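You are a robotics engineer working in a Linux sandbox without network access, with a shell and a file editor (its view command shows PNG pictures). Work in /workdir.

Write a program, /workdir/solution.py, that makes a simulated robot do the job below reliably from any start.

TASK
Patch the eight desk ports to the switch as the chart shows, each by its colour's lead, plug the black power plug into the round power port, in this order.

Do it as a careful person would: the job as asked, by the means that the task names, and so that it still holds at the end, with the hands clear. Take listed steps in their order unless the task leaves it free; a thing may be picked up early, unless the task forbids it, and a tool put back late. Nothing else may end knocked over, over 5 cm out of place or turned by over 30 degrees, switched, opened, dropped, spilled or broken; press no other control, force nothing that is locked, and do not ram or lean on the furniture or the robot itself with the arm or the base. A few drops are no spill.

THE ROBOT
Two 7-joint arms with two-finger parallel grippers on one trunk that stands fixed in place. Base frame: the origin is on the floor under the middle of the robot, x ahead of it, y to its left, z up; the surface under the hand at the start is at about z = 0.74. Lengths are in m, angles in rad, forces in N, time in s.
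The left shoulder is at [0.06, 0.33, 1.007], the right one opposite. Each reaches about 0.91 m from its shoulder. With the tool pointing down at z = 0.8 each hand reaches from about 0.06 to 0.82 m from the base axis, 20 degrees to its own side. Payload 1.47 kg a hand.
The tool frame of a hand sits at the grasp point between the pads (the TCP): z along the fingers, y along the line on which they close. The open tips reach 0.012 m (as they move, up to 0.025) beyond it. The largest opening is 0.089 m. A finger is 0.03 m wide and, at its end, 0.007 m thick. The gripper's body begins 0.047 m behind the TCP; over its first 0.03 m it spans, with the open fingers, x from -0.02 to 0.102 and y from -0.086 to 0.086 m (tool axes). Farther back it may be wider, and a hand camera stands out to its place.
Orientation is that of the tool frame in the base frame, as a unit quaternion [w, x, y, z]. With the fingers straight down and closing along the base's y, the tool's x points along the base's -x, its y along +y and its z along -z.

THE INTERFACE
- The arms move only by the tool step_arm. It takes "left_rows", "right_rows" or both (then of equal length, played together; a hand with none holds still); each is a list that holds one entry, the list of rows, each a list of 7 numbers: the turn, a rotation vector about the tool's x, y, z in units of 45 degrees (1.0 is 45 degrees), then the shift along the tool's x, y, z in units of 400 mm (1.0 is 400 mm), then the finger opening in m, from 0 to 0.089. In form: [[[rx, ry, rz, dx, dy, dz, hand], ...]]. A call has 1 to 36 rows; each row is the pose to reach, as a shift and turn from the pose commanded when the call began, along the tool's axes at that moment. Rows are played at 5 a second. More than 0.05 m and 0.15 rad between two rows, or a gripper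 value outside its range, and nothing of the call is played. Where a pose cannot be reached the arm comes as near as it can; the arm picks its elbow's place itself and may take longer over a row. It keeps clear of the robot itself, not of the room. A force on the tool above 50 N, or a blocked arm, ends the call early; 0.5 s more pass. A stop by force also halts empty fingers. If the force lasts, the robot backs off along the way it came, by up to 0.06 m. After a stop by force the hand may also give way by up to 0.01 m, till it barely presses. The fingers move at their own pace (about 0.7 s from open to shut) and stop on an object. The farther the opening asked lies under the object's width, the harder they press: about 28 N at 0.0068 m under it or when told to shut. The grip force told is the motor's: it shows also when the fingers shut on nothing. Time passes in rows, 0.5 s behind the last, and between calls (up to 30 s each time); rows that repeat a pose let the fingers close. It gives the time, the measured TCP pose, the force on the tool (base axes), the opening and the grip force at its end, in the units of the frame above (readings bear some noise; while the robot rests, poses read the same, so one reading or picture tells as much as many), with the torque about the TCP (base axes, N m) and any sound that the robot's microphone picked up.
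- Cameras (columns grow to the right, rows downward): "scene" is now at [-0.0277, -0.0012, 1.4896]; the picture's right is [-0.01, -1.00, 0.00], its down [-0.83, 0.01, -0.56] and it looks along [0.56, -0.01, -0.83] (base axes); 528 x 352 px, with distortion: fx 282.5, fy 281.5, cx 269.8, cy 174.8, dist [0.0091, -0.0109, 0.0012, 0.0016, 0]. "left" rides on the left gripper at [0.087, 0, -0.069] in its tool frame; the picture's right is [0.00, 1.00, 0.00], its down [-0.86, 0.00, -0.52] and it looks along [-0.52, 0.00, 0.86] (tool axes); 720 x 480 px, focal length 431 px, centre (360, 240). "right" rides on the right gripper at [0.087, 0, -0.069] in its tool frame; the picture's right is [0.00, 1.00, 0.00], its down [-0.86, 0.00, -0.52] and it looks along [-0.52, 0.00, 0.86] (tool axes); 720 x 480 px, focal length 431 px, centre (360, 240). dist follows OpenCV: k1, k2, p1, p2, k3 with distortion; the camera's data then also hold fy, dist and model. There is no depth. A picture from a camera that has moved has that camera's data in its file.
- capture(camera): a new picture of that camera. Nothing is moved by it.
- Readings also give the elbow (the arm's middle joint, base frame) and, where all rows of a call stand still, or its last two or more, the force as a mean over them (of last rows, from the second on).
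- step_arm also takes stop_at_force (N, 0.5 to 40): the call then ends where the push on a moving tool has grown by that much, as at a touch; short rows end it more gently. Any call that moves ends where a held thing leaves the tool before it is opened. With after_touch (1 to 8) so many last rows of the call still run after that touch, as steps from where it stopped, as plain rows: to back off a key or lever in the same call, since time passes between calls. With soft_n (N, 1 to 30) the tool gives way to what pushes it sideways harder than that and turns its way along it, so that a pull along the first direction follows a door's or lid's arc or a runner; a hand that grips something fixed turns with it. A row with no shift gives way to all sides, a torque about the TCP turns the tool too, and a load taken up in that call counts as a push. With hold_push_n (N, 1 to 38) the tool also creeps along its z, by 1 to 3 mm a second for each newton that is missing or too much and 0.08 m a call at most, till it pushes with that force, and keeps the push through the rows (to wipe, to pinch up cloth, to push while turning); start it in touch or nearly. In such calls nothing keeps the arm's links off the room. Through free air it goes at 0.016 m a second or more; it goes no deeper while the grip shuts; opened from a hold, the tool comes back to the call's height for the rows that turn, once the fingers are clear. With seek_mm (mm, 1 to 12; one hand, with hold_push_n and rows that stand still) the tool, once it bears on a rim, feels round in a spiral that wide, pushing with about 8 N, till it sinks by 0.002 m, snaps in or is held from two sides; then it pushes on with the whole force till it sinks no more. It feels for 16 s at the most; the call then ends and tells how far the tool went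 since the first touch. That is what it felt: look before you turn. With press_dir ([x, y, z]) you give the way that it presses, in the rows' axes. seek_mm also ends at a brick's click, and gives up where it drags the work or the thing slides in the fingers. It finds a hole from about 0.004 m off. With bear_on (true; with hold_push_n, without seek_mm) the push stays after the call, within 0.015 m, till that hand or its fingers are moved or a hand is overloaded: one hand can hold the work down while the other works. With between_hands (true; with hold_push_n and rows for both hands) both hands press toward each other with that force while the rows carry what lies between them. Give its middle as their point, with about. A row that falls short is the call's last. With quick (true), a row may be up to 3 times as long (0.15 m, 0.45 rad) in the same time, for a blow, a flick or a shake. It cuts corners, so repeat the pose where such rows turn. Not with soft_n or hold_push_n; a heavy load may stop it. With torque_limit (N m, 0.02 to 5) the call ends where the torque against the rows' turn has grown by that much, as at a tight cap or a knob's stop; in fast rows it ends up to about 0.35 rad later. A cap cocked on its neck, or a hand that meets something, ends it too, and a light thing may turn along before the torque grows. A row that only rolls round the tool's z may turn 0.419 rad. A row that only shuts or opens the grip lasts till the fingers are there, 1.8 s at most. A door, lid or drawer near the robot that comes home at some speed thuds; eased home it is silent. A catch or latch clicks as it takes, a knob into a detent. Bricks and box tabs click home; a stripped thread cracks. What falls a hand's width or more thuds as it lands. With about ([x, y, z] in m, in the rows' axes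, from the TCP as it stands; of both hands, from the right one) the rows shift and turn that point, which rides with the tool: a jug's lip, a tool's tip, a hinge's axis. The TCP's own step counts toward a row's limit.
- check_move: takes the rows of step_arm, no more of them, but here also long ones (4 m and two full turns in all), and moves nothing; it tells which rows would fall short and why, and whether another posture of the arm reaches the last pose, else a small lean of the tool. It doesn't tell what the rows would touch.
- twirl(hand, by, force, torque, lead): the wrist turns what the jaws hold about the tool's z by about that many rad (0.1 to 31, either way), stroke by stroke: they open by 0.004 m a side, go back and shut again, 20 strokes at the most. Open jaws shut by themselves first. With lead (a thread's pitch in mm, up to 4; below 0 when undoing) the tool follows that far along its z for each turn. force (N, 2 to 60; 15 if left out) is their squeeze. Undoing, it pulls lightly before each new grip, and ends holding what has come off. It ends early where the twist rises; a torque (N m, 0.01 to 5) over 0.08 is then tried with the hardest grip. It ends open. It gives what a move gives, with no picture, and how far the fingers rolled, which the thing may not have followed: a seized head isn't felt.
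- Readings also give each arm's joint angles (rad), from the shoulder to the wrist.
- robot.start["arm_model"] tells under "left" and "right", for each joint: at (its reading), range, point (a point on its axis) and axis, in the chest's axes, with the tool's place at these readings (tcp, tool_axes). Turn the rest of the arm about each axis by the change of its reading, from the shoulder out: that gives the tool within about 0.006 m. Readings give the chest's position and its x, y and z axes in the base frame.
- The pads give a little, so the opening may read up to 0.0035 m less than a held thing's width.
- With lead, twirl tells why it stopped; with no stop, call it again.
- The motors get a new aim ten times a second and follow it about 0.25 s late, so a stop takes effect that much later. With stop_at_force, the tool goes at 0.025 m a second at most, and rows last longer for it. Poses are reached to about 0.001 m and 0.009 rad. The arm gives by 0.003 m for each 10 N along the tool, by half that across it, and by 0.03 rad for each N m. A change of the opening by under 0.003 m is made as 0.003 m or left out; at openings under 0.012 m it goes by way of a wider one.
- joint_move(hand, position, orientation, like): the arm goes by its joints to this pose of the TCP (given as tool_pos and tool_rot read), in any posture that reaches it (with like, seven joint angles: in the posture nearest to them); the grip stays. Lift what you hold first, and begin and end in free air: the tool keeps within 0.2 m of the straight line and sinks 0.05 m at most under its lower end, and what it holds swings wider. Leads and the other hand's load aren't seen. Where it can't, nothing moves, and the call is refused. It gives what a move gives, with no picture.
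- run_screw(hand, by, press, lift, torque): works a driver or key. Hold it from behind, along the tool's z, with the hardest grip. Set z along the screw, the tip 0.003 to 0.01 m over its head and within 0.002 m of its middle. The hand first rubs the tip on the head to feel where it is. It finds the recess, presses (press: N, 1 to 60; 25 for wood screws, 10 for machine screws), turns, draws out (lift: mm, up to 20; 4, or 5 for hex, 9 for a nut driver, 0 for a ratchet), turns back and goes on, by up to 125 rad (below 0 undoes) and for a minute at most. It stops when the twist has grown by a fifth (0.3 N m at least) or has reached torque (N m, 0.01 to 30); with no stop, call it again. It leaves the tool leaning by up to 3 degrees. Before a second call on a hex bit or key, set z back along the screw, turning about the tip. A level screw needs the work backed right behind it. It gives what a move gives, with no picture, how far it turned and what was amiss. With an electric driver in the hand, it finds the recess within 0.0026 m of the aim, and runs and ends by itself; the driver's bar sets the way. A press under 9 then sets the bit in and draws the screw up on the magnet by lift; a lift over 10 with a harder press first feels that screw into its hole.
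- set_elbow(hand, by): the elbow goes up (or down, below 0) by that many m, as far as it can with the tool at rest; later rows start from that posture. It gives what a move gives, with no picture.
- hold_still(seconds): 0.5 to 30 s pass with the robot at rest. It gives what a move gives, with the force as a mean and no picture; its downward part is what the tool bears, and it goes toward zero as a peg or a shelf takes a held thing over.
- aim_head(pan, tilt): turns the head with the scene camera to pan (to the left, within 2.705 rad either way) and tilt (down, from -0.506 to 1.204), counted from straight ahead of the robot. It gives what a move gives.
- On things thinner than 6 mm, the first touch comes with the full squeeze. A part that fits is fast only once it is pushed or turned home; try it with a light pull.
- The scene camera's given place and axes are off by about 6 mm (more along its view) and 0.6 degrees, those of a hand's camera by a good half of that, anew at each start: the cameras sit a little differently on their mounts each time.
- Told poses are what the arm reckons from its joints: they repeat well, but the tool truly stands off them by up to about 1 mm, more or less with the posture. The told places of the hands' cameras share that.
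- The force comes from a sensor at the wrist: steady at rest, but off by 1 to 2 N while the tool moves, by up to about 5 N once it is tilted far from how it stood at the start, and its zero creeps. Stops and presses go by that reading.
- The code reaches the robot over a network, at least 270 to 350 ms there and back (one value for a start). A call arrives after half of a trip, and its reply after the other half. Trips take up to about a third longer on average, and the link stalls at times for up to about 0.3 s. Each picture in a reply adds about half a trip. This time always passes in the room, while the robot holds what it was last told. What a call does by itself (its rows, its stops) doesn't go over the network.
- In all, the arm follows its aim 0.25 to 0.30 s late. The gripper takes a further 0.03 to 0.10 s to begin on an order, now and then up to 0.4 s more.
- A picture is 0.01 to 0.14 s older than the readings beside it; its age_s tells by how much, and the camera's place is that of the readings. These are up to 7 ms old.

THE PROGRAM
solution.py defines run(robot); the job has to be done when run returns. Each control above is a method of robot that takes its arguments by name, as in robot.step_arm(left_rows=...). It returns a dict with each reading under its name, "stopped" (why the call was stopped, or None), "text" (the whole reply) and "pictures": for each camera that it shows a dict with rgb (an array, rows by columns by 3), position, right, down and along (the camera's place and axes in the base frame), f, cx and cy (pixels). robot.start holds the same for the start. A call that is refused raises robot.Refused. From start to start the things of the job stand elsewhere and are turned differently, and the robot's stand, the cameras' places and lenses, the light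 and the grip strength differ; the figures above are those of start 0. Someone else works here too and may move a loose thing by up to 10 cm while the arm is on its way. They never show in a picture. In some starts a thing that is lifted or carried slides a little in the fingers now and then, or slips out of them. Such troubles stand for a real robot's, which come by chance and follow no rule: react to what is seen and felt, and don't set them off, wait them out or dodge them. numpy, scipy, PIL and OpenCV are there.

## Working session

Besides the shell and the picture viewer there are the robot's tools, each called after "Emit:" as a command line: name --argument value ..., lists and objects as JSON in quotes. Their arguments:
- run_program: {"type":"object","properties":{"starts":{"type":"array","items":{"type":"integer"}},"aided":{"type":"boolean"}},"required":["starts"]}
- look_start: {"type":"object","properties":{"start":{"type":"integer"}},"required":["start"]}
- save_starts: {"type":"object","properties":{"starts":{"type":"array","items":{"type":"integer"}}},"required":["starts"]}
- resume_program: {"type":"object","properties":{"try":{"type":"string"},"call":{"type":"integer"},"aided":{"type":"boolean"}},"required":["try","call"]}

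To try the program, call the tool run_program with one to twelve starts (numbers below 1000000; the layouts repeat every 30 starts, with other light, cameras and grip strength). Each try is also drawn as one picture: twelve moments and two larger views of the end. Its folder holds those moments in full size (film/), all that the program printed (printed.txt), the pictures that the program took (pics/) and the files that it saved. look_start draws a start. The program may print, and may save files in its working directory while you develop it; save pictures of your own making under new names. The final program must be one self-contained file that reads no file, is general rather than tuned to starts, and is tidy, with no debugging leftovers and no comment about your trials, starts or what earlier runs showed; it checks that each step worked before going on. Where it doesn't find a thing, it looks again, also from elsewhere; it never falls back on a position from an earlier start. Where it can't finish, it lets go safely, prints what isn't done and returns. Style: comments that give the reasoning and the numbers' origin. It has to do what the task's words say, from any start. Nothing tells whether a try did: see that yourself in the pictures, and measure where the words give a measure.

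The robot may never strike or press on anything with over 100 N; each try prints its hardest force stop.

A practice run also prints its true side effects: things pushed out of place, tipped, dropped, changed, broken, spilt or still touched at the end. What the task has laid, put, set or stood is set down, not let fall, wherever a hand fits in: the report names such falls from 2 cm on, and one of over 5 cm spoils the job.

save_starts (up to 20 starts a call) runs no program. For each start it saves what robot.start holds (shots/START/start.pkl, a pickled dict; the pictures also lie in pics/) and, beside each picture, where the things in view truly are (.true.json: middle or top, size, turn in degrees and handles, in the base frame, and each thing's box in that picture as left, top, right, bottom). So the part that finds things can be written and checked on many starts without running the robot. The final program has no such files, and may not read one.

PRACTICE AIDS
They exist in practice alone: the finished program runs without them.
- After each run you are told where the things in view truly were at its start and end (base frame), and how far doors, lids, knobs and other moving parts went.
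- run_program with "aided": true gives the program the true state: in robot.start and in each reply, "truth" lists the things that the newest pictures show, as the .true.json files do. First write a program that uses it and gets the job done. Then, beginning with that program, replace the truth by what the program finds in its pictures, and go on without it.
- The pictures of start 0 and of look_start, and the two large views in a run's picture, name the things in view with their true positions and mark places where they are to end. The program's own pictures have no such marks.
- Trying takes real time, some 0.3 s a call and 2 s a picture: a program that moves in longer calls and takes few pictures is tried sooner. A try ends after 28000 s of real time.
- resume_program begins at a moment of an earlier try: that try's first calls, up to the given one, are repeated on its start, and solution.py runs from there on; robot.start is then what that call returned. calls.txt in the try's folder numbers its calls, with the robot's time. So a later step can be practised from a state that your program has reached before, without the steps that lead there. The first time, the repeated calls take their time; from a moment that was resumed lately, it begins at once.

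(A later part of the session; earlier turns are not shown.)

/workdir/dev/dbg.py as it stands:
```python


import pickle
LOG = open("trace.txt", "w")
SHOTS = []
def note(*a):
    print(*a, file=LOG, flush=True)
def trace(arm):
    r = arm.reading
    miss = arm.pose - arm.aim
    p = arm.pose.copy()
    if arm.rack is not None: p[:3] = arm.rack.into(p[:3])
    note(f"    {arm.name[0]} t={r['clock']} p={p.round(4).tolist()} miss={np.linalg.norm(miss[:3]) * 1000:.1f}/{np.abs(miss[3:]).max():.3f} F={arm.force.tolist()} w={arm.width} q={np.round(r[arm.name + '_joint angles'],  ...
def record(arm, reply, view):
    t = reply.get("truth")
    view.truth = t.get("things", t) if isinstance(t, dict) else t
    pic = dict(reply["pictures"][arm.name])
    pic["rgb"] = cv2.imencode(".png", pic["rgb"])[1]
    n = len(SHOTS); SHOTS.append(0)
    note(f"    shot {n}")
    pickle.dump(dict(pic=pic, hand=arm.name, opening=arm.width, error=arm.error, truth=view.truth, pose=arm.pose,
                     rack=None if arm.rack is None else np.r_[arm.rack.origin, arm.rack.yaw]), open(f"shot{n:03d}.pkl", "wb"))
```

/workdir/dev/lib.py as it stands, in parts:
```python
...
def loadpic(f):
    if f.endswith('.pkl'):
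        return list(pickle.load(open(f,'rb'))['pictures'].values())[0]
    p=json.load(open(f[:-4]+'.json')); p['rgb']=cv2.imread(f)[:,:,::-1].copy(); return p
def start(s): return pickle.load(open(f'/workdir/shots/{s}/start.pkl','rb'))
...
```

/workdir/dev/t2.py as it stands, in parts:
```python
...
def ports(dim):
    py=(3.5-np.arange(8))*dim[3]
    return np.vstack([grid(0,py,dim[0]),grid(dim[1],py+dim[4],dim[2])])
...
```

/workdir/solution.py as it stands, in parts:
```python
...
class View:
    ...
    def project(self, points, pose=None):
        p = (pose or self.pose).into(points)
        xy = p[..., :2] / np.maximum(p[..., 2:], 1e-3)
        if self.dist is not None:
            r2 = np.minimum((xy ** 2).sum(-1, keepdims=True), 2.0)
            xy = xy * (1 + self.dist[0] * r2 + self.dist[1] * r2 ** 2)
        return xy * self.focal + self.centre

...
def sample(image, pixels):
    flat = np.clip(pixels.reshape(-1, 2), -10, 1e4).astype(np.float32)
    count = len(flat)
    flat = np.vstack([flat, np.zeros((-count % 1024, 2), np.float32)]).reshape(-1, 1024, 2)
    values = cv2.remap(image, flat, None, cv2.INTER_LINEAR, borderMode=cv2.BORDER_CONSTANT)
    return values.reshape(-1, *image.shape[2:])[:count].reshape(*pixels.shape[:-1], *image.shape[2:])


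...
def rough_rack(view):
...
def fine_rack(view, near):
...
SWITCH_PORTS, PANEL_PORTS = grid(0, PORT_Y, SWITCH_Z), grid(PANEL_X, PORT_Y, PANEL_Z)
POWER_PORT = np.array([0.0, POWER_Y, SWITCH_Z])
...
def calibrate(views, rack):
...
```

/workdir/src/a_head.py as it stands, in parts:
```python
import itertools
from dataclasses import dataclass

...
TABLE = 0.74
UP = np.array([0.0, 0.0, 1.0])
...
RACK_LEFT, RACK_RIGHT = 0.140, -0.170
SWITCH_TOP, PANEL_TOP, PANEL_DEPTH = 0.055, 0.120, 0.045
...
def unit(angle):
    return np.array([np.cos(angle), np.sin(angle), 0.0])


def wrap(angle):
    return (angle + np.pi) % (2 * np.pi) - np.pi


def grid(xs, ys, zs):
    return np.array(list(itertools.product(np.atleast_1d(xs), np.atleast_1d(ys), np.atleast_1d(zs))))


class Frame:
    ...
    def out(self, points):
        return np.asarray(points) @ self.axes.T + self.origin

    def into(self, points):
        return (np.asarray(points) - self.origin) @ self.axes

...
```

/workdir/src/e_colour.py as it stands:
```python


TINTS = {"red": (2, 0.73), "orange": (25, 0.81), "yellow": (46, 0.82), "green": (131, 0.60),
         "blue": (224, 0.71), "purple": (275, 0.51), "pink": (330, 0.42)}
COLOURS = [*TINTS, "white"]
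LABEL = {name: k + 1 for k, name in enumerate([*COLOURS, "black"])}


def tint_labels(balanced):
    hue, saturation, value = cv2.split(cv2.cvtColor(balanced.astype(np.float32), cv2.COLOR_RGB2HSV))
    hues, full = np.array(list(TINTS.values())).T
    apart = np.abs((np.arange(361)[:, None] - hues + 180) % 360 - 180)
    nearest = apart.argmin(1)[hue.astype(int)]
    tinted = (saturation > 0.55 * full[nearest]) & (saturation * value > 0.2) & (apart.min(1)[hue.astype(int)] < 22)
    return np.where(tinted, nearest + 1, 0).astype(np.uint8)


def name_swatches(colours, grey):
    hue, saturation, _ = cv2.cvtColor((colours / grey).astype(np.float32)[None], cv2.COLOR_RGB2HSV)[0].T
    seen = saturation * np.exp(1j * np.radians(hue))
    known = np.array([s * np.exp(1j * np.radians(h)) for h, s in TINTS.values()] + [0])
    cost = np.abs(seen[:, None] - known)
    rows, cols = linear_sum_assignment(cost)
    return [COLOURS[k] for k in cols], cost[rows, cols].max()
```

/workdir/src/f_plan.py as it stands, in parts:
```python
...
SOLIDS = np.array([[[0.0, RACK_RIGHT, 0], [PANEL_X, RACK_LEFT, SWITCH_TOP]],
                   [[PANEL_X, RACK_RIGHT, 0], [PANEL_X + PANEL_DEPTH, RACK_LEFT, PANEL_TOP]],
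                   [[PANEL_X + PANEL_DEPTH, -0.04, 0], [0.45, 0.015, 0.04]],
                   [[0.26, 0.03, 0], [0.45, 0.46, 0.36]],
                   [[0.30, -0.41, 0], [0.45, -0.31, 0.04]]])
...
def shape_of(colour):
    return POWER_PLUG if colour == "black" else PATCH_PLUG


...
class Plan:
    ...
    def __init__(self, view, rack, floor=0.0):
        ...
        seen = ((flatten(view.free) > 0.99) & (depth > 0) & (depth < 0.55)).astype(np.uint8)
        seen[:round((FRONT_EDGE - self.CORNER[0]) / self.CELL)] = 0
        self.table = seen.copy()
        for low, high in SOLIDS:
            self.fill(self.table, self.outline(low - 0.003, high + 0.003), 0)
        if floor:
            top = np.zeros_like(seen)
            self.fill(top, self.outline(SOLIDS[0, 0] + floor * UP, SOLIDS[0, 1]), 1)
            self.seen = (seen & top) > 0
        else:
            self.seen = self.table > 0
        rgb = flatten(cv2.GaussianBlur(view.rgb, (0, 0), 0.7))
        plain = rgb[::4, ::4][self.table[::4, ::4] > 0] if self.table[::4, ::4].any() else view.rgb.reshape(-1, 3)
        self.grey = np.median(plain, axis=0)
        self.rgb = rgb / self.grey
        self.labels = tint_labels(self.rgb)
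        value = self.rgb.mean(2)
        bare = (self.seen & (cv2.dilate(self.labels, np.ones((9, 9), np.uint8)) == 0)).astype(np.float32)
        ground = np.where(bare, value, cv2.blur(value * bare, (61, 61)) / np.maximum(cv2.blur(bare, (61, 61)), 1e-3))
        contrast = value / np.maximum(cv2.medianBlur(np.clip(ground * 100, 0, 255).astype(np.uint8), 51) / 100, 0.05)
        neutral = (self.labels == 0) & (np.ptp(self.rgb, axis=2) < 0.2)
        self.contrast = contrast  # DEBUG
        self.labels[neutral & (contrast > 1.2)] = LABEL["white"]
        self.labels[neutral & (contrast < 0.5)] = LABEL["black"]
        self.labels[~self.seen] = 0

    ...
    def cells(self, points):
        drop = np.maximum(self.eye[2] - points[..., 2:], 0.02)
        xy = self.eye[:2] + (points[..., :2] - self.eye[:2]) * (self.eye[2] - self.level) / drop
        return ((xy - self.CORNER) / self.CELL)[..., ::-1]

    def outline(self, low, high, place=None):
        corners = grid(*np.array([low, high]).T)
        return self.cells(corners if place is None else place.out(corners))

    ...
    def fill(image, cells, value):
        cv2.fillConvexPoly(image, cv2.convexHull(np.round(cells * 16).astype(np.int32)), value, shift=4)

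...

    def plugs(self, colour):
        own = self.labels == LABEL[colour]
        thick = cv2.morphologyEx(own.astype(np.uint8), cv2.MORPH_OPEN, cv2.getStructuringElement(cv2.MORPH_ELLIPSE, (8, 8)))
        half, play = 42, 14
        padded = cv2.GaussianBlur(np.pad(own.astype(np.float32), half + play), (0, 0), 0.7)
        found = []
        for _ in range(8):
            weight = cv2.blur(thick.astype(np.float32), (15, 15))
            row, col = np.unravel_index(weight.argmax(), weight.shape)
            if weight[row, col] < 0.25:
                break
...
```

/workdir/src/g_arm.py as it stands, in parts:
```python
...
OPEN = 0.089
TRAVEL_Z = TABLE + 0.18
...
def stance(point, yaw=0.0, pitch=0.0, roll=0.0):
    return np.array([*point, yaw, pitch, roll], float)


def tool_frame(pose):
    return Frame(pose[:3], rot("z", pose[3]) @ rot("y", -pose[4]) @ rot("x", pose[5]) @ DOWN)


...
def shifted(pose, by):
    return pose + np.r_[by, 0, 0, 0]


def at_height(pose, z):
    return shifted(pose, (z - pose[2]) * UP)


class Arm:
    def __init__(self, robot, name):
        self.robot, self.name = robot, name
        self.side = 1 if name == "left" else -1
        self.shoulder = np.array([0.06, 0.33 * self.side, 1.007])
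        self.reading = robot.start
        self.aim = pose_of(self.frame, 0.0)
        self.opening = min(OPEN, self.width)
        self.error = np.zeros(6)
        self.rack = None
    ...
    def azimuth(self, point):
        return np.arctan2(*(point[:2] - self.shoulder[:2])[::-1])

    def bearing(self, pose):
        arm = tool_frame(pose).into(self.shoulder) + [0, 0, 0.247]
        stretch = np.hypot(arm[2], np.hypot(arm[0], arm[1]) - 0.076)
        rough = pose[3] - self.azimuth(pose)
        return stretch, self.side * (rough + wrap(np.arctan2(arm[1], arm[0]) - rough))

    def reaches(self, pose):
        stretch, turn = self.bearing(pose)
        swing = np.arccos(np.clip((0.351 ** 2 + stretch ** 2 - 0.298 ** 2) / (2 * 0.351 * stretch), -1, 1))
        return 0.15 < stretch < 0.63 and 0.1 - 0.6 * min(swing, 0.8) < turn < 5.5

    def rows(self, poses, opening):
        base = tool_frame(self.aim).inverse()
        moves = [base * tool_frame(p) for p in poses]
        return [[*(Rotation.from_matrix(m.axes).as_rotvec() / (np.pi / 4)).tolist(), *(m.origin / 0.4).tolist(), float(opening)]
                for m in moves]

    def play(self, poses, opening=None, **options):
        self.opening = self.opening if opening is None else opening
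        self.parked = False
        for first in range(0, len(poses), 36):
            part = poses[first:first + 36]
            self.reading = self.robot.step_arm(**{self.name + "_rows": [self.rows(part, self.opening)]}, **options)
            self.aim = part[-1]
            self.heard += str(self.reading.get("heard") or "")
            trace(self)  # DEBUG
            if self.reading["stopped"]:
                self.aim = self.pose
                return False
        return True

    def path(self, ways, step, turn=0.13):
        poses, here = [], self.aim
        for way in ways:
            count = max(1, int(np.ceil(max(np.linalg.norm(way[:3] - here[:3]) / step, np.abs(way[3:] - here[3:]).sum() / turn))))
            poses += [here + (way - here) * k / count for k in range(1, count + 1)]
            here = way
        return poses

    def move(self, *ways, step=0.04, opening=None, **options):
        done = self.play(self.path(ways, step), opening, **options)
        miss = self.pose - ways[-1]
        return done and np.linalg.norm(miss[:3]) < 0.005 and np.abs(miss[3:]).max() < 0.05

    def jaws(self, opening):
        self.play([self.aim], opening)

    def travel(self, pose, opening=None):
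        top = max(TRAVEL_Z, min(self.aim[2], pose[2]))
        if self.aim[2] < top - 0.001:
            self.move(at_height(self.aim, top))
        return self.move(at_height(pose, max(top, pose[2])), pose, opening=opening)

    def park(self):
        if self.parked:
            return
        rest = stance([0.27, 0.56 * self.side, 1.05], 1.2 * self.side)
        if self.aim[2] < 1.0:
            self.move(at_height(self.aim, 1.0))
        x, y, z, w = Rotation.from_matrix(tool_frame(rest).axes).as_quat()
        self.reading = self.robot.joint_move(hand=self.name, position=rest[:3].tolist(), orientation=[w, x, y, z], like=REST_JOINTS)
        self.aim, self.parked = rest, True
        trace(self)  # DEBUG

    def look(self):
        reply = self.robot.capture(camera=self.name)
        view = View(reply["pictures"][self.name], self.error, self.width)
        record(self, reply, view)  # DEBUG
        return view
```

```bash
cd /workdir && python3 - <<'E'
s=open('src/f_plan.py').read()
s=s.replace("contrast > 1.2]","contrast > 1.27]").replace("contrast > 1.2)","contrast > 1.27)").replace("contrast < 0.5)","contrast < 0.6)")
s=s.replace('''    def plugs(self, colour):
        own = self.labels == LABEL[colour]
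''','''    def hide(self, low, high):
        hidden = np.zeros(self.SIZE, np.uint8)
        self.fill(hidden, self.outline(low, high), 1)
        self.seen &= hidden == 0
        self.labels[hidden > 0] = 0

    def things(self, colour):
        things = (self.labels > 0) & ((self.labels != LABEL["black"]) | (colour == "black"))
        return cv2.morphologyEx(things.astype(np.uint8), cv2.MORPH_OPEN, np.ones((2, 2), np.uint8))

    def share(self, image, place, xs, ys, z):
        points = grid(np.arange(*xs, self.CELL), np.arange(*ys, self.CELL), z)
        return sample(image.astype(np.float32), self.cells(place.out(points))).mean()

    def finger_room(self, colour, place):
        shape, things = shape_of(colour), self.things(colour)
        others = things & (self.labels != LABEL[colour]) & (self.labels != LABEL["white"] if colour == "black" else 1)
        if self.share(others, place, (shape.boot, shape.front - 0.002), (-0.003, 0.003), 0.009) > 0.06:
            return None
        itself = np.zeros(self.SIZE, np.uint8)
        self.fill(itself, self.outline([shape.rear - 0.002, -shape.width / 2 - 0.002, 0], [shape.tip, shape.width / 2 + 0.002, 0.013], place), 1)
        things &= ~itself
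        thick = cv2.morphologyEx(things, cv2.MORPH_OPEN, np.ones((9, 9), np.uint8))
        sides = [(-0.021, -0.008), (0.008, 0.021)]
        if max(self.share(thick, place, (-0.023, 0.009), ys, 0.008) for ys in sides) > 0.06:
            return None
        return 0.0052 if max(self.share(things, place, (-0.024, 0.010), ys, 0.002) for ys in sides) > 0.02 else 0.0025

    def strands(self, colour):
        own = (self.labels == LABEL[colour]).astype(np.float32)
        soft = cv2.GaussianBlur(own, (0, 0), 1.5)
        along_x, along_y = np.gradient(soft)
        twice = [cv2.GaussianBlur(part, (0, 0), 5) for part in (along_x ** 2 - along_y ** 2, 2 * along_x * along_y, along_x ** 2 + along_y ** 2)]
        middle = (soft > 0.5) & (soft > cv2.dilate(soft, np.ones((3, 3))) - 0.05) & (np.hypot(*twice[:2]) > 0.8 * twice[2])
        blocked = self.things(colour) | ~self.seen
        places = []
        for row, col in np.argwhere(middle)[::4]:
            place = Frame.level(*self.points([col, row], self.level), np.arctan2(twice[1][row, col], twice[0][row, col]) / 2 + np.pi / 2)
            place.origin = self.eye + (place.origin - self.eye) * (self.eye[2] - self.floor - 0.002) / (self.eye[2] - self.level)
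            if self.share(own, place, (-0.012, 0.012), (-0.001, 0.001), 0) > 0.75:
                crowd = max(self.share(blocked, place, (-0.017, 0.017), ys, 0) for ys in [(-0.019, -0.005), (0.005, 0.019)])
                place.origin[2] = self.floor
                places.append((place, crowd))
        return places

    def plugs(self, colour):
        own = self.labels == LABEL[colour]
''').replace("        self.seen = (seen & top) > 0","        self.seen = (seen & top) > 0")
open('src/f_plan.py','w').write(s)

s=open('src/g_arm.py').read()
s=s.replace('''        return 0.15 < stretch < 0.63 and 0.1 - 0.6 * min(swing, 0.8) < turn < 5.5
''','''        return 0.15 < stretch < 0.635 and 0.1 - 0.6 * min(swing, 0.8) < turn < 6.05

    def at(self, point, yaw=0.0, pitch=0.0, roll=0.0):
        return stance(self.rack.out(point), self.rack.yaw + yaw, pitch, roll)

    def clears(self, pose, opening):
        points = self.rack.into(tool_frame(pose).out(hand_points(opening)))[:, None]
        return not ((points > SOLIDS[:, 0] - 0.004) & (points < SOLIDS[:, 1] + 0.004)).all(2).any()

    def can_follow(self, *ways):
        poses = self.path(ways, 0.5, 1.0)
        answer = self.robot.check_move(**{self.name + "_rows": [self.rows(poses, self.opening)]})
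        note("   check", answer["text"][:200])  # DEBUG
        return "would fall short" not in answer["text"]
''')
s=s.replace('''class Arm:
''','''def hand_points(opening):
    xs = [-0.015, 0.0, 0.015]
    reach = [(0.02, 0.008), (0.0, 0.014), (-0.02, 0.028), (-0.035, 0.045)]
    fingers = [grid(xs, [-opening / 2 - out, opening / 2 + out], z) for z, out in reach]
    body = grid([-0.02, 0.02], np.linspace(-0.078, 0.078, 9), [-0.047, -0.075])
    camera = grid(np.linspace(0.03, 0.11, 5), [-0.025, 0.025], [-0.047, -0.075])
    wrist = grid([-0.05, 0.0, 0.05], [-0.06, 0.0, 0.06], [-0.11, -0.18, -0.25])
    return np.vstack([*fingers, body, camera, wrist])


class Arm:
''')
s=s.replace('''            if self.reading["stopped"]:
                self.aim = self.pose
                return False
''','''            miss = self.pose - self.aim
            short = np.linalg.norm(miss[:3]) > 0.006 + np.linalg.norm(self.force) / 1500 or np.abs(miss[3:]).max() > 0.07
            if self.reading["stopped"] or short:
                self.aim = self.pose
                return False
''')
a=s.index("    def move(self"); b=s.index("    def park(self")
s=s[:a]+'''    def move(self, *ways, step=0.04, opening=None, **options):
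        return self.play(self.path(ways, step), opening, **options)

    def settle(self, pose):
        miss = self.pose - pose
        if np.abs(miss[:3]).max() > 0.0006 or np.abs(miss[3:]).max() > 0.012:
            self.aim = self.pose
            self.move(pose)

    def jaws(self, opening):
        self.play([self.aim], opening)

    def ways_to(self, pose):
        top = max(TRAVEL_Z, min(self.aim[2], pose[2]))
        return [at_height(self.aim, max(top, self.aim[2])), at_height(pose, max(top, pose[2])), pose]

    def travel(self, pose, opening=OPEN):
        self.aim = self.pose
        if self.move(*self.ways_to(pose), opening=opening):
            return True
        self.park()
        return self.move(*self.ways_to(pose), opening=opening)

'''+s[b:]
s=s.replace('''        for way in ways:
            count = max(1,''','''        for way in ways:
            if way is not ways[-1] and np.abs(way - here).max() < 1e-4:
                continue
            count = max(1,''')
open('src/g_arm.py','w').write(s)
E
cat > src/h_job.py <<'E'


TIP = 0.0245
GRIP_BACK = 0.007
CARRY_Z = 0.09
CHART_SQUARES = grid(0.288, np.linspace(0.367, 0.076, 8), 0.152)


@dataclass
class Grip:
    arm: Arm
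    pose: np.ndarray
    place: Frame
    opening: float
    cost: float
    direct: bool = False
    on_cable: bool = False


def grips_at(arm, place, back, tips, opening):
    point = place.out([-back, 0, 0])
    for lean, flip, turns in itertools.product((0.0, 0.1, 0.2, 0.3), (0, 1), (0, 1, -1)):
        pose = arm.at(point, place.yaw + np.pi * (flip + 2 * turns))
        outward = arm.azimuth(pose) - pose[3]
        pose[4:] = lean * np.cos(outward), lean * np.sin(outward)
        pose[2] += tips + 0.012 * abs(pose[4]) + (opening / 2 + 0.004) * abs(pose[5])
        pose[:3] -= TIP * tool_frame(pose).axes[:, 2]
        if arm.reaches(pose) and arm.reaches(shifted(pose, 0.09 * UP)) and arm.clears(pose, opening):
            awkward = 3 * lean + 0.15 * max(0, arm.bearing(pose)[1] - 2.5)
            yield pose, awkward, not lean and not flip and abs(pose[3]) < 2.4


class Job:
    def __init__(self, robot):
        self.robot = robot
        self.arms = [Arm(robot, "left"), Arm(robot, "right")]
        self.active = self.arms[0]
        self.ports = {"black": [POWER_PORT]}
        self.seated = set()
        self.where = {}
        self.avoid = []

    def use(self, arm):
        for other in self.arms:
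            if other is not arm:
                other.park()
        self.active = arm
        return arm

    def survey(self):
        rack = rough_rack(View(self.robot.start["pictures"]["scene"]))[1]
        for arm in self.arms:
            arm.park()
        views = {}
        for arm in self.arms[::-1]:
            self.use(arm)
            views[arm] = []
            for (x, y, z), yaw, pitch in [((-0.13, 0.03, 0.20), 0, 0.45), ((-0.07, 0.05, 0.12), 0, 0.6),
                                          ((-0.05, 0.06, 0.11), 0.7, 0.2), ((-0.04, 0.10, 0.11), 1.3, 0.0)]:
                pose = stance(rack.out([x, arm.side * y, z]), arm.side * yaw, pitch)
                if arm.reaches(pose):
                    (arm.move if views[arm] else arm.travel)(pose)
                    views[arm].append(arm.look())
                    if len(views[arm]) == 1:
                        rack = fine_rack(views[arm][0], rack)[1]
            arm.rack, arm.error = calibrate(views[arm], rack)
            note("calib", arm.rack.origin, arm.rack.yaw, arm.error)  # DEBUG
            for y in (0.26, 0.42):
                self.overview(np.array([0.0, arm.side * y]), arm)
        arm = self.arms[0]
        pose = arm.at([-0.10, 0.22, 0.24], 0, 0.85)
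        pose[3] = max(0, arm.azimuth(pose) + 0.1)
        arm.travel(pose)
        chart = read_swatches([arm.look()], arm.rack, CHART_SQUARES, grid(0, [-0.004, 0, 0.004], [-0.003, 0.003]))
        desks = read_swatches(views[arm], arm.rack, PANEL_PORTS, grid(0, [-0.0095, 0, 0.0095], [-0.0095, 0.0095]))
        note(chart, desks)  # DEBUG
        for colour in COLOURS:
            self.ports[colour] = [SWITCH_PORTS[chart[0].index(colour)], PANEL_PORTS[desks[0].index(colour)]]

    def plan_from(self, arm, floor=0.0, view=None):
        plan = Plan(view or arm.look(), arm.rack, floor)
        for colour, end in self.seated:
            port = self.ports[colour][end]
            plan.hide(port + [-0.036, -0.009, -0.008], port + [0, 0.009, 0.008])
        return plan

    def overview(self, spot, arm=None):
        options = []
        for hand in [arm] if arm else self.arms:
            pose = hand.at([*spot, 0.22])
            pose[3] = hand.side * max(0, hand.side * hand.azimuth(pose) + 0.2)
            pose = shifted(pose, -0.05 * unit(pose[3]))
            away = np.linalg.norm(pose[:2] - hand.shoulder[:2])
            short = away - np.clip(away, 0.24, 0.64)
            options.append((abs(short) + 0.03 * (hand is not self.active), hand, shifted(pose, -short * unit(hand.azimuth(pose)))))
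        _, arm, pose = min(options, key=lambda option: option[0])
        self.use(arm).travel(pose)
        view = arm.look()
        plan = self.plan_from(arm, view=view)
        for colour in LABEL:
            if not any((colour, end) in self.seated for end in (0, 1)):
                plugs = [plug.place.origin[:2] for plug in plan.plugs(colour) if plug.score > 0.7]
                if plugs:
                    self.where[colour] = np.mean(plugs, axis=0)
        return plan, view

    def side_of(self, colour):
        return 1 if self.where.get(colour, self.ports[colour][0])[1] > -0.015 else -1

    def search(self, colour):
        side = self.side_of(colour)
        spots = [self.where[colour]] if colour in self.where else []
        spots += [np.array([x, s * y]) for s in (side, -side) for x, y in [(-0.08, 0.24), (0.1, 0.27), (-0.06, 0.03), (-0.06, 0.45), (0.1, 0.45)]]
        best = (0, None)
        for count, spot in enumerate(spots):
            plan, view = self.overview(spot)
            for level in (plan, self.plan_from(self.active, SWITCH_TOP, view)):
                plugs = [plug for plug in level.plugs(colour) if plug.score > 0.66]
                if plugs:
                    return level, plugs
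            strands = len(plan.strands(colour))
            best = max(best, (strands, plan), key=lambda option: option[0])
            if count >= 3 and best[0] > 8:
                break
        return best[1], []

    def seating(self, arm, colour, port, depth, axis=0.021):
        return arm.at(port + [depth - shape_of(colour).tip - GRIP_BACK, 0, axis])

    def penalty(self, arm, pose):
        return sum(2.0 for hand, failed in self.avoid if hand is arm and np.linalg.norm(failed[:3] - pose[:3]) < 0.015 and abs(failed[3] - pose[3]) < 0.3)

    def plug_grips(self, plan, plugs, colour, port):
        opening = shape_of(colour).width + 0.009
        for rank, plug in enumerate(sorted(plugs, key=lambda plug: abs(plug.place.origin[1]))):
            tips = plan.finger_room(colour, plug.place)
            note("   plug", plug.place.origin.round(4), round(plug.place.yaw, 2), round(plug.score, 2), tips)  # DEBUG
            for arm in self.arms if tips else []:
                for pose, awkward, plain in grips_at(arm, plug.place, GRIP_BACK, tips, opening):
                    direct = plain and arm.reaches(self.seating(arm, colour, port, 0.018))
                    cost = awkward + 0.9 * (not direct) + rank + 10 * tips + 0.1 * (arm is not self.active) + self.penalty(arm, pose)
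                    yield Grip(arm, pose, plug.place, opening, cost, direct)

    def cable_grips(self, plan, plugs, colour):
        boots = [plug.place.out([-0.045, 0, 0]) for plug in plugs]
        fixed = [self.ports[colour][end] for end in (0, 1) if (colour, end) in self.seated]
        for place, crowd in plan.strands(colour):
            if plugs:
                far, plug = min((np.linalg.norm(place.origin - boot), k) for k, boot in enumerate(boots))
            else:
                far = 0.3 - min([np.linalg.norm(place.origin - port) for port in fixed], default=0.3)
            for arm in self.arms if crowd < 0.15 else []:
                for pose, awkward, _ in grips_at(arm, place, 0.0, 0.0003, 0.016):
                    cost = 2.5 + 2 * awkward + 15 * far + 15 * crowd + self.penalty(arm, pose)
                    yield Grip(arm, pose, plugs[plug].place if plugs and far < 0.05 else None, 0.016, cost, on_cable=True)

    def moved(self, grip, spot):
        arm = grip.arm
        turn = wrap(spot.yaw - grip.place.yaw)
        point = spot.out(grip.place.into(arm.rack.into(grip.pose[:3])))
        return stance(arm.rack.out(point), grip.pose[3] + turn, *grip.pose[4:])

    def staging(self, plan, grip, colour, port):
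        if plan.floor:
            return None
        others = (plan.things(colour) > 0) & (plan.labels != LABEL[colour]) | ~plan.seen
        room = ndimage.distance_transform_edt(~others).astype(np.float32) * plan.CELL
        x, y, heading = grid(np.arange(-0.09, 0.14, 0.015), np.arange(-0.45, 0.45, 0.015), np.arange(-1.05, 1.06, 0.15)).T
        free = np.min([sample(room, plan.cells(np.c_[x + k * np.cos(heading), y + k * np.sin(heading), 0 * x])) for k in (-0.04, -0.01, 0.02)], axis=0)
        side = self.side_of(colour)
        cost = (np.hypot(x - grip.place.origin[0], y - grip.place.origin[1]) + 0.5 * np.hypot(x + 0.02, y - side * 0.24)
                + 0.05 * np.abs(heading - side * 0.3) + 3 * np.maximum(0, 0.04 - free))
        if (colour, 0) in self.seated:
            free[np.hypot(x + 0.05, y - self.ports[colour][0][1]) > 0.3] = 0
        inserting = [arm for arm in self.arms if arm.reaches(self.seating(arm, colour, port, 0.018))]
        for k in sorted(np.flatnonzero(free > 0.022), key=cost.__getitem__)[:2500]:
            spot = Frame.level(x[k], y[k], 0, heading[k])
            pose = self.moved(grip, spot)
            if not (grip.arm.reaches(pose) and grip.arm.clears(pose, 0.03)):
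                continue
            for arm in inserting:
                again = [arm.at(spot.out([ahead, 0, 0.027]), heading[k] - arm.side * 0.1) for ahead in (-0.025, 0.015)]
                if all(arm.reaches(pose) and arm.clears(pose, 0.05) for pose in again):
                    return spot
        return None

    def take(self, grip, colour, port):
        arm = self.use(grip.arm)
        for _ in range(3):
            hover = shifted(grip.pose, 0.1 * UP)
            if not arm.travel(hover, OPEN if arm.clears(hover, OPEN) else 0.04):
                return None
            plan = self.plan_from(arm, grip.place.origin[2] if grip.place else 0.0)
            plugs = [plug for plug in plan.plugs(colour) if plug.score > 0.66]
            options = self.cable_grips(plan, plugs, colour) if grip.on_cable else self.plug_grips(plan, plugs, colour, port)
            options = [(np.linalg.norm(new.pose[:3] - grip.pose[:3]) + 0.05 * np.abs(new.pose[3:] - grip.pose[3:]).sum(), new)
                       for new in options if new.arm is arm and new.direct == grip.direct]
            change, new = min(options, key=lambda option: option[0] + 0.002 * option[1].cost, default=(1, None))
            if change > 0.025:
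                return None
            grip = replace(new, place=new.place if new.place and grip.place else grip.place)
            if change < 0.012:
                break
        above = shifted(grip.pose, 0.016 * UP)
        if not arm.move(shifted(grip.pose, 0.07 * UP), above, opening=grip.opening):
            return None
        arm.settle(above)
        arm.move(grip.pose, step=0.004, stop_at_force=4)
        if arm.pose[2] > grip.pose[2] + 0.004:
            return None
        arm.jaws(0.0)
        return replace(grip, pose=arm.pose) if arm.width > 0.001 else None

    def carry(self, arm, goal, side):
        here, there = arm.rack.into(arm.aim[:3]), arm.rack.into(goal[:3])
        top = max(TABLE + CARRY_Z + 0.02, goal[2], arm.aim[2] + 0.03)
        ways = [at_height(arm.aim, top), at_height(goal, top), goal]
        edge = RACK_LEFT + 0.07 if side > 0 else RACK_RIGHT - 0.07
        if side * here[1] > side * edge - 0.06 > side * there[1]:
            corner = arm.at([-0.06, side * min(side * edge, side * here[1]), 0])
            corner[3:] = goal[3:] + 0.3 * (arm.aim[3:] - goal[3:])
            ways.insert(1, at_height(corner, top))
        return arm.move(*ways, step=0.025)

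    def put_down(self, arm, pose, opening, side):
        self.carry(arm, shifted(pose, 0.015 * UP), side)
        if arm.width > 0.001:
            arm.move(at_height(arm.aim, pose[2]), step=0.004, stop_at_force=4)
        self.let_go(arm, opening)

    def let_go(self, arm, opening):
        arm.jaws(opening)
        arm.move(shifted(arm.aim, 0.03 * UP), step=0.015)

    def insert(self, grip, colour, port, side):
        arm, shape = grip.arm, shape_of(colour)
        axis = arm.rack.into(grip.pose[:3])[2] - grip.place.origin[2] - shape.height / 2

        def nose(depth, dy=0.0, dz=0.0):
            return self.seating(arm, colour, port + [0, dy, dz + 0.0005], depth, axis)

        sweep = side * 0.06 if port[0] == 0 else 0.0
        if not self.carry(arm, nose(-0.012, sweep, 0.035), side):
            return False
        view = arm.look()
        if not arm.move(nose(-0.009, sweep, 0.018), nose(-0.008, 0, 0.018), nose(-0.008), nose(-0.004), step=0.012):
            return False
        arm.settle(nose(-0.004))
        arm.look()  # DEBUG
        for dy, dz in [(0, 0), (0, 0.0025), (0.002, 0), (-0.002, 0), (0, -0.0025)]:
            if dy or dz:
                arm.move(nose(-0.004, dy, dz))
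            arm.heard, rest = "", arm.force
            if not arm.move(nose(0.0055, dy, dz), step=0.004):
                return False
            note("  probe", dy, dz, (arm.force - rest).round(1))  # DEBUG
            if (rest - arm.force)[0] < 4.0:
                if self.press_home(arm, nose(shape.tip - shape.front, dy, dz), rest):
                    return True
                break
            arm.move(nose(-0.004, *arm.rack.into(arm.aim[:3])[1:] - arm.rack.into(nose(0)[:3])[1:]))
        arm.move(nose(-0.012), nose(-0.012, 0, 0.035), step=0.012)
        return False

    def press_home(self, arm, home, rest):
        ahead, aside = arm.rack.axes[:, 0], np.zeros(3)
        for beyond in (0.005, 0.010, 0.015):
            arm.move(shifted(home, beyond * (ahead + 0.15 * UP) + aside), step=0.004)
            if "snap" in arm.heard or arm.width < 0.001:
                break
            load = arm.force - rest
            aside += (load - (load @ ahead) * ahead) / 5000
        arm.move(shifted(arm.aim, (arm.pose[:3] - arm.aim[:3]) * 1.1))
        return "snap" in arm.heard

    def plug_in(self, colour, end):
        port = self.ports[colour][end]
        self.avoid = []
        for _ in range(8):
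            note("==", colour, end, self.active.reading["clock"])  # DEBUG
            plan, plugs = self.search(colour)
            if plan is None:
                return False
            if plugs:
                self.where[colour] = plugs[-1].place.origin[:2]
            side = self.side_of(colour)
            grip = min(self.plug_grips(plan, plugs, colour, port), key=lambda grip: grip.cost, default=None)
            if grip is None or grip.cost > 2.5:
                grip = min([*self.cable_grips(plan, plugs, colour), *filter(None, [grip])], key=lambda grip: grip.cost, default=None)
            if grip is None:
                note("   no grip")  # DEBUG
                self.where.pop(colour, None)
                continue
            note("   grip", grip.arm.name, grip.pose.round(3), "cost %.2f" % grip.cost, "direct" * grip.direct, "cable" * grip.on_cable)  # DEBUG
            spot = grip.place and self.staging(plan, grip, colour, port)
            if grip.place and not spot and not grip.direct:
                spot = self.staging(self.overview(np.array([-0.03, side * 0.24]))[0], grip, colour, port)
            note("   spot", spot and (spot.origin.round(3), round(spot.yaw, 2)))  # DEBUG
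            held = self.take(grip, colour, port)
            arm = grip.arm
            if held is None:
                note("   not taken")  # DEBUG
                self.avoid.append((arm, grip.pose))
                self.let_go(arm, grip.opening)
                continue
            fits = abs(arm.width + 0.0004 - shape_of(colour).width) < 0.001
            if held.direct and fits and self.insert(held, colour, port, side):
                self.let_go(arm, shape_of(colour).width + 0.005)
                self.seated.add((colour, end))
                return True
            if arm.width > 0.001:
                if spot:
                    goal = self.moved(held, spot)
                elif held.direct:
                    goal = held.pose
                else:
                    pull = np.array([-0.04, side * 0.29, 0]) - arm.rack.into(held.pose[:3]) * [1, 1, 0]
                    goal = shifted(held.pose, pull * min(1, 0.13 / np.linalg.norm(pull)))
                self.put_down(arm, goal, held.opening, side)
                self.where[colour] = arm.rack.into(goal[:3])[:2]
            else:
                note("   lost")  # DEBUG
                self.where[colour] = arm.rack.into(arm.aim[:3])[:2]
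                self.let_go(arm, held.opening)
        return False

    def work(self):
        self.survey()
        left = list(COLOURS)
        while left:
            colour = min(left, key=lambda c: (-self.side_of(c), abs(self.where.get(c, (0, 0))[1])))
            left.remove(colour)
            for end in (0, 1):
                if not self.plug_in(colour, end):
                    print("not done", colour, end)
                    break
            self.active.park()
        if not self.plug_in("black", 0):
            print("not done", "power")
        self.overview(np.array([0.0, -0.02]))
        self.active.park()
        print(len(self.seated), "seated")


def run(robot):
    Job(robot).work()
E
cat >> src/e_colour.py <<'E'


def read_swatches(views, rack, centres, spread):
    colours = []
    for centre in centres:
        found = []
        for view in views:
            pixels = view.project(rack.out(centre + spread))
            found += list(sample(view.rgb, pixels)[sample(view.free, pixels) > 0.99] / np.median(view.rgb, axis=(0, 1)))
        if not found:
            return None, 1.0
        colours.append(np.median(found, axis=0))
    return name_swatches(np.array(colours), 1.0)
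E
sed -i 's/^from dataclasses import dataclass/from dataclasses import dataclass, replace/' src/a_head.py
cat > build.sh <<'E'
#!/bin/bash
cd /workdir && cat src/*.py dev/dbg.py "$@" > solution.py && python3 -c "import ast;ast.parse(open('solution.py').read())"
E
chmod +x build.sh
cat > dev/fake.py <<'E'
exec(open('/workdir/dev/lib.py').read())
def note(*a): print(*a)
class FakeRobot:
    def __init__(s,n): s.start=start(n%30)
def fakejob(n,rack):
    j=Job(FakeRobot(n))
    for a in j.arms: a.rack=rack
    for c,sw,dk in zip(['yellow','blue','red','green','purple','pink','orange','white'],range(8),[1,3,0,2,5,7,4,6]): j.ports[c]=[SWITCH_PORTS[sw],PANEL_PORTS[dk]]
    return j
E
cat > dev/t9.py <<'E'
exec(open('dev/fake.py').read())
for s in (47,34,20,26):
    d=pickle.load(open(f'runs/010_start{s}/data.pkl','rb')); rack=Frame.level(*d['rack'])
    print('#####',s,read_swatches([View(d['lchart'][0],opening=0.089)],rack,CHART_SQUARES,grid(0, [-0.004, 0, 0.004], [-0.003, 0.003])))
    print(read_swatches([View(d[f'lc{k}'][0],opening=0.089) for k in range(4)],rack,PANEL_PORTS,grid(0, [-0.0095, 0, 0.0095], [-0.0095, 0.0095])))
    j=fakejob(s,rack)
    plan=Plan(View(d['ro0'][0],opening=0.089),rack)
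    for c in ('white','orange','black'):
        t=time.time()
        plugs=[p for p in plan.plugs(c) if p.score>0.66]; port=j.ports[c][0]
        g=min(j.plug_grips(plan,plugs,c,port),key=lambda g:g.cost,default=None); t1=time.time()
        g2=min(j.cable_grips(plan,plugs,c),key=lambda g:g.cost,default=None); t2=time.time()
        for g in (g,g2):
            if g:
                sp=g.place and j.staging(plan,g,c,port)
                print(c,g.arm.name,rack.into(g.pose[:3]).round(3),g.pose[3:].round(2),round(g.cost,2),g.direct,g.on_cable,sp and (sp.origin,round(sp.yaw,2)))
        print('  times',round(t1-t,1),round(t2-t1,1),round(time.time()-t2,1))
E
python3 dev/t9.py
```

```text
##### 47 (['yellow', 'blue', 'red', 'green', 'purple', 'pink', 'orange', 'white'], np.float64(0.08253812991323765))
(['red', 'yellow', 'green', 'blue', 'orange', 'purple', 'white', 'pink'], np.float64(0.1622925932000399))
   plug [-0.005 -0.195  0.   ] -0.46 0.87 0.0025
   plug [-0.019 -0.224  0.   ] -0.4 0.85 0.0025
white left [-0.025 -0.221  0.027] [-0.4  0.  -0. ] 1.02 True False (array([-0.03 , -0.255,  0.   ]), np.float64(-0.45))
white left [-0.045 -0.175  0.025] [-0.45  0.   -0.  ] 2.51 False True (array([-0.03 , -0.255,  0.   ]), np.float64(-0.45))
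  times 0.1 0.5 0.1
   plug [ 0.077 -0.29   0.   ] 0.13 0.88 0.0025
   plug [ 0.081 -0.323  0.   ] 0.15 0.88 0.0025
orange right [ 0.07  -0.291  0.027] [0.13 0.   0.  ] 0.12 True False (array([ 0.075, -0.24 ,  0.   ]), np.float64(0.15))
orange right [ 0.035 -0.331  0.025] [0.13 0.   0.  ] 2.53 False True (array([ 0.075, -0.24 ,  0.   ]), np.float64(0.15))
  times 0.1 1.1 0.1
   plug [ 0.127 -0.233  0.   ] 1.59 0.77 0.0025
black left [ 0.123 -0.238  0.03 ] [ 1.59 -0.1  -0.17] 1.52 False False (array([ 0.045, -0.255,  0.   ]), np.float64(0.15))
black right [ 0.126 -0.312  0.025] [-1.64 -0.    0.  ] 3.01 False True (array([ 0.075, -0.24 ,  0.   ]), np.float64(0.15))
  times 0.2 1.0 0.1
##### 34 (['yellow', 'blue', 'red', 'green', 'purple', 'pink', 'orange', 'white'], np.float64(0.09312960554157301))
(['red', 'yellow', 'green', 'blue', 'orange', 'purple', 'white', 'pink'], np.float64(0.14061728239386032))
white right [ 0.082 -0.262  0.025] [-0.68  0.    0.  ] 3.02 False True None
  times 0.0 0.1 0.0
   plug [-0.064 -0.291  0.   ] 0.32 0.86 0.0025
   plug [-0.054 -0.322  0.   ] 0.32 0.86 0.0025
orange right [-0.071 -0.293  0.027] [-2.82 -0.    0.  ] 1.03 False False (array([-0.03, -0.24,  0.  ]), np.float64(-0.3))
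orange right [-0.096 -0.337  0.025] [-2.84 -0.    0.  ] 2.52 False True (array([-0.03, -0.24,  0.  ]), np.float64(-0.3))
  times 0.1 0.3 0.1
   plug [ 0.133 -0.253  0.   ] 1.66 0.85 0.0025
black right [ 0.134 -0.26   0.027] [-4.62 -0.   -0.  ] 1.31 False False (array([ 0.03, -0.27,  0.  ]), np.float64(0.0))
black right [ 0.138 -0.298  0.025] [-1.74  0.    0.  ] 2.51 False True (array([ 0.075, -0.3  ,  0.   ]), np.float64(-0.3))
  times 0.1 1.1 0.1
##### 20 (['blue', 'pink', 'red', 'green', 'purple', 'orange', 'white', 'yellow'], np.float64(0.9781896458300787))
(['red', 'yellow', 'green', 'blue', 'orange', 'purple', 'white', 'pink'], np.float64(0.07711716317513241))
   plug [ 0.083 -0.252  0.   ] -0.37 0.8 0.0025
   plug [ 0.069 -0.281  0.   ] -0.37 0.8 0.0025
white right [ 0.076 -0.249  0.027] [-0.37  0.    0.  ] 0.12 True False (array([ 0.075, -0.315,  0.   ]), np.float64(-0.3))
white right [ 0.028 -0.263  0.025] [-0.41  0.    0.  ] 2.53 False True (array([ 0.075, -0.315,  0.   ]), np.float64(-0.3))
  times 0.1 0.8 0.1
   plug [-0.012 -0.303  0.   ] -0.08 0.88 0.0025
   plug [-0.015 -0.335  0.   ] -0.06 0.87 0.0052
orange left [-0.019 -0.302  0.027] [-0.08  0.   -0.  ] 0.03 True False (array([-0.03, -0.27,  0.  ]), np.float64(-0.15))
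orange left [-0.057 -0.3    0.025] [-0.12  0.   -0.  ] 2.51 False True (array([-0.03, -0.27,  0.  ]), np.float64(-0.15))
  times 0.1 0.4 0.1
   plug [ 0.16  -0.282  0.   ] 1.57 0.8 0.0025
black right [ 0.16  -0.289  0.027] [-1.57 -0.    0.  ] 1.03 False False (array([ 0.105, -0.315,  0.   ]), np.float64(0.0))
black right [ 0.16  -0.327  0.025] [-1.87 -0.    0.  ] 2.51 False True (array([ 0.105, -0.315,  0.   ]), np.float64(0.0))
  times 0.1 0.7 0.1
##### 26 (['yellow', 'blue', 'red', 'green', 'purple', 'pink', 'orange', 'white'], np.float64(0.7854993836297793))
(['red', 'yellow', 'green', 'blue', 'orange', 'purple', 'white', 'pink'], np.float64(0.13032844461165838))
   plug [ 0.017 -0.215  0.   ] -0.22 0.89 0.0025
   plug [ 0.01  -0.247  0.   ] -0.2 0.87 0.0025
white left [ 0.003 -0.246  0.027] [-0.19  0.   -0.  ] 1.02 True False (array([ 0.09 , -0.255,  0.   ]), np.float64(-0.3))
white left [-0.034 -0.237  0.025] [-0.22  0.   -0.  ] 2.52 False True (array([ 0.105, -0.255,  0.   ]), np.float64(-0.45))
  times 0.1 0.6 0.1
   plug [ 0.05  -0.296  0.   ] -0.24 0.86 0.0025
   plug [ 0.043 -0.328  0.   ] -0.2 0.89 0.0025
orange right [ 0.043 -0.294  0.027] [-0.23  0.    0.  ] 0.12 True False (array([ 0.105, -0.27 ,  0.   ]), np.float64(-0.45))
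orange right [-0.001 -0.318  0.025] [-0.22  0.    0.  ] 2.51 False True (array([ 0.105, -0.27 ,  0.   ]), np.float64(-0.45))
  times 0.1 0.9 0.1
   plug [ 0.128 -0.232  0.   ] 1.59 0.83 0.0025
black left [ 0.127 -0.237  0.029] [ 1.6  -0.08 -0.06] 1.23 False False (array([ 0.09, -0.24,  0.  ]), np.float64(0.3))
black right [ 0.128 -0.288  0.025] [-1.73 -0.    0.  ] 2.66 False True (array([ 0.09 , -0.255,  0.   ]), np.float64(-0.3))
  times 0.1 1.0 0.1
```

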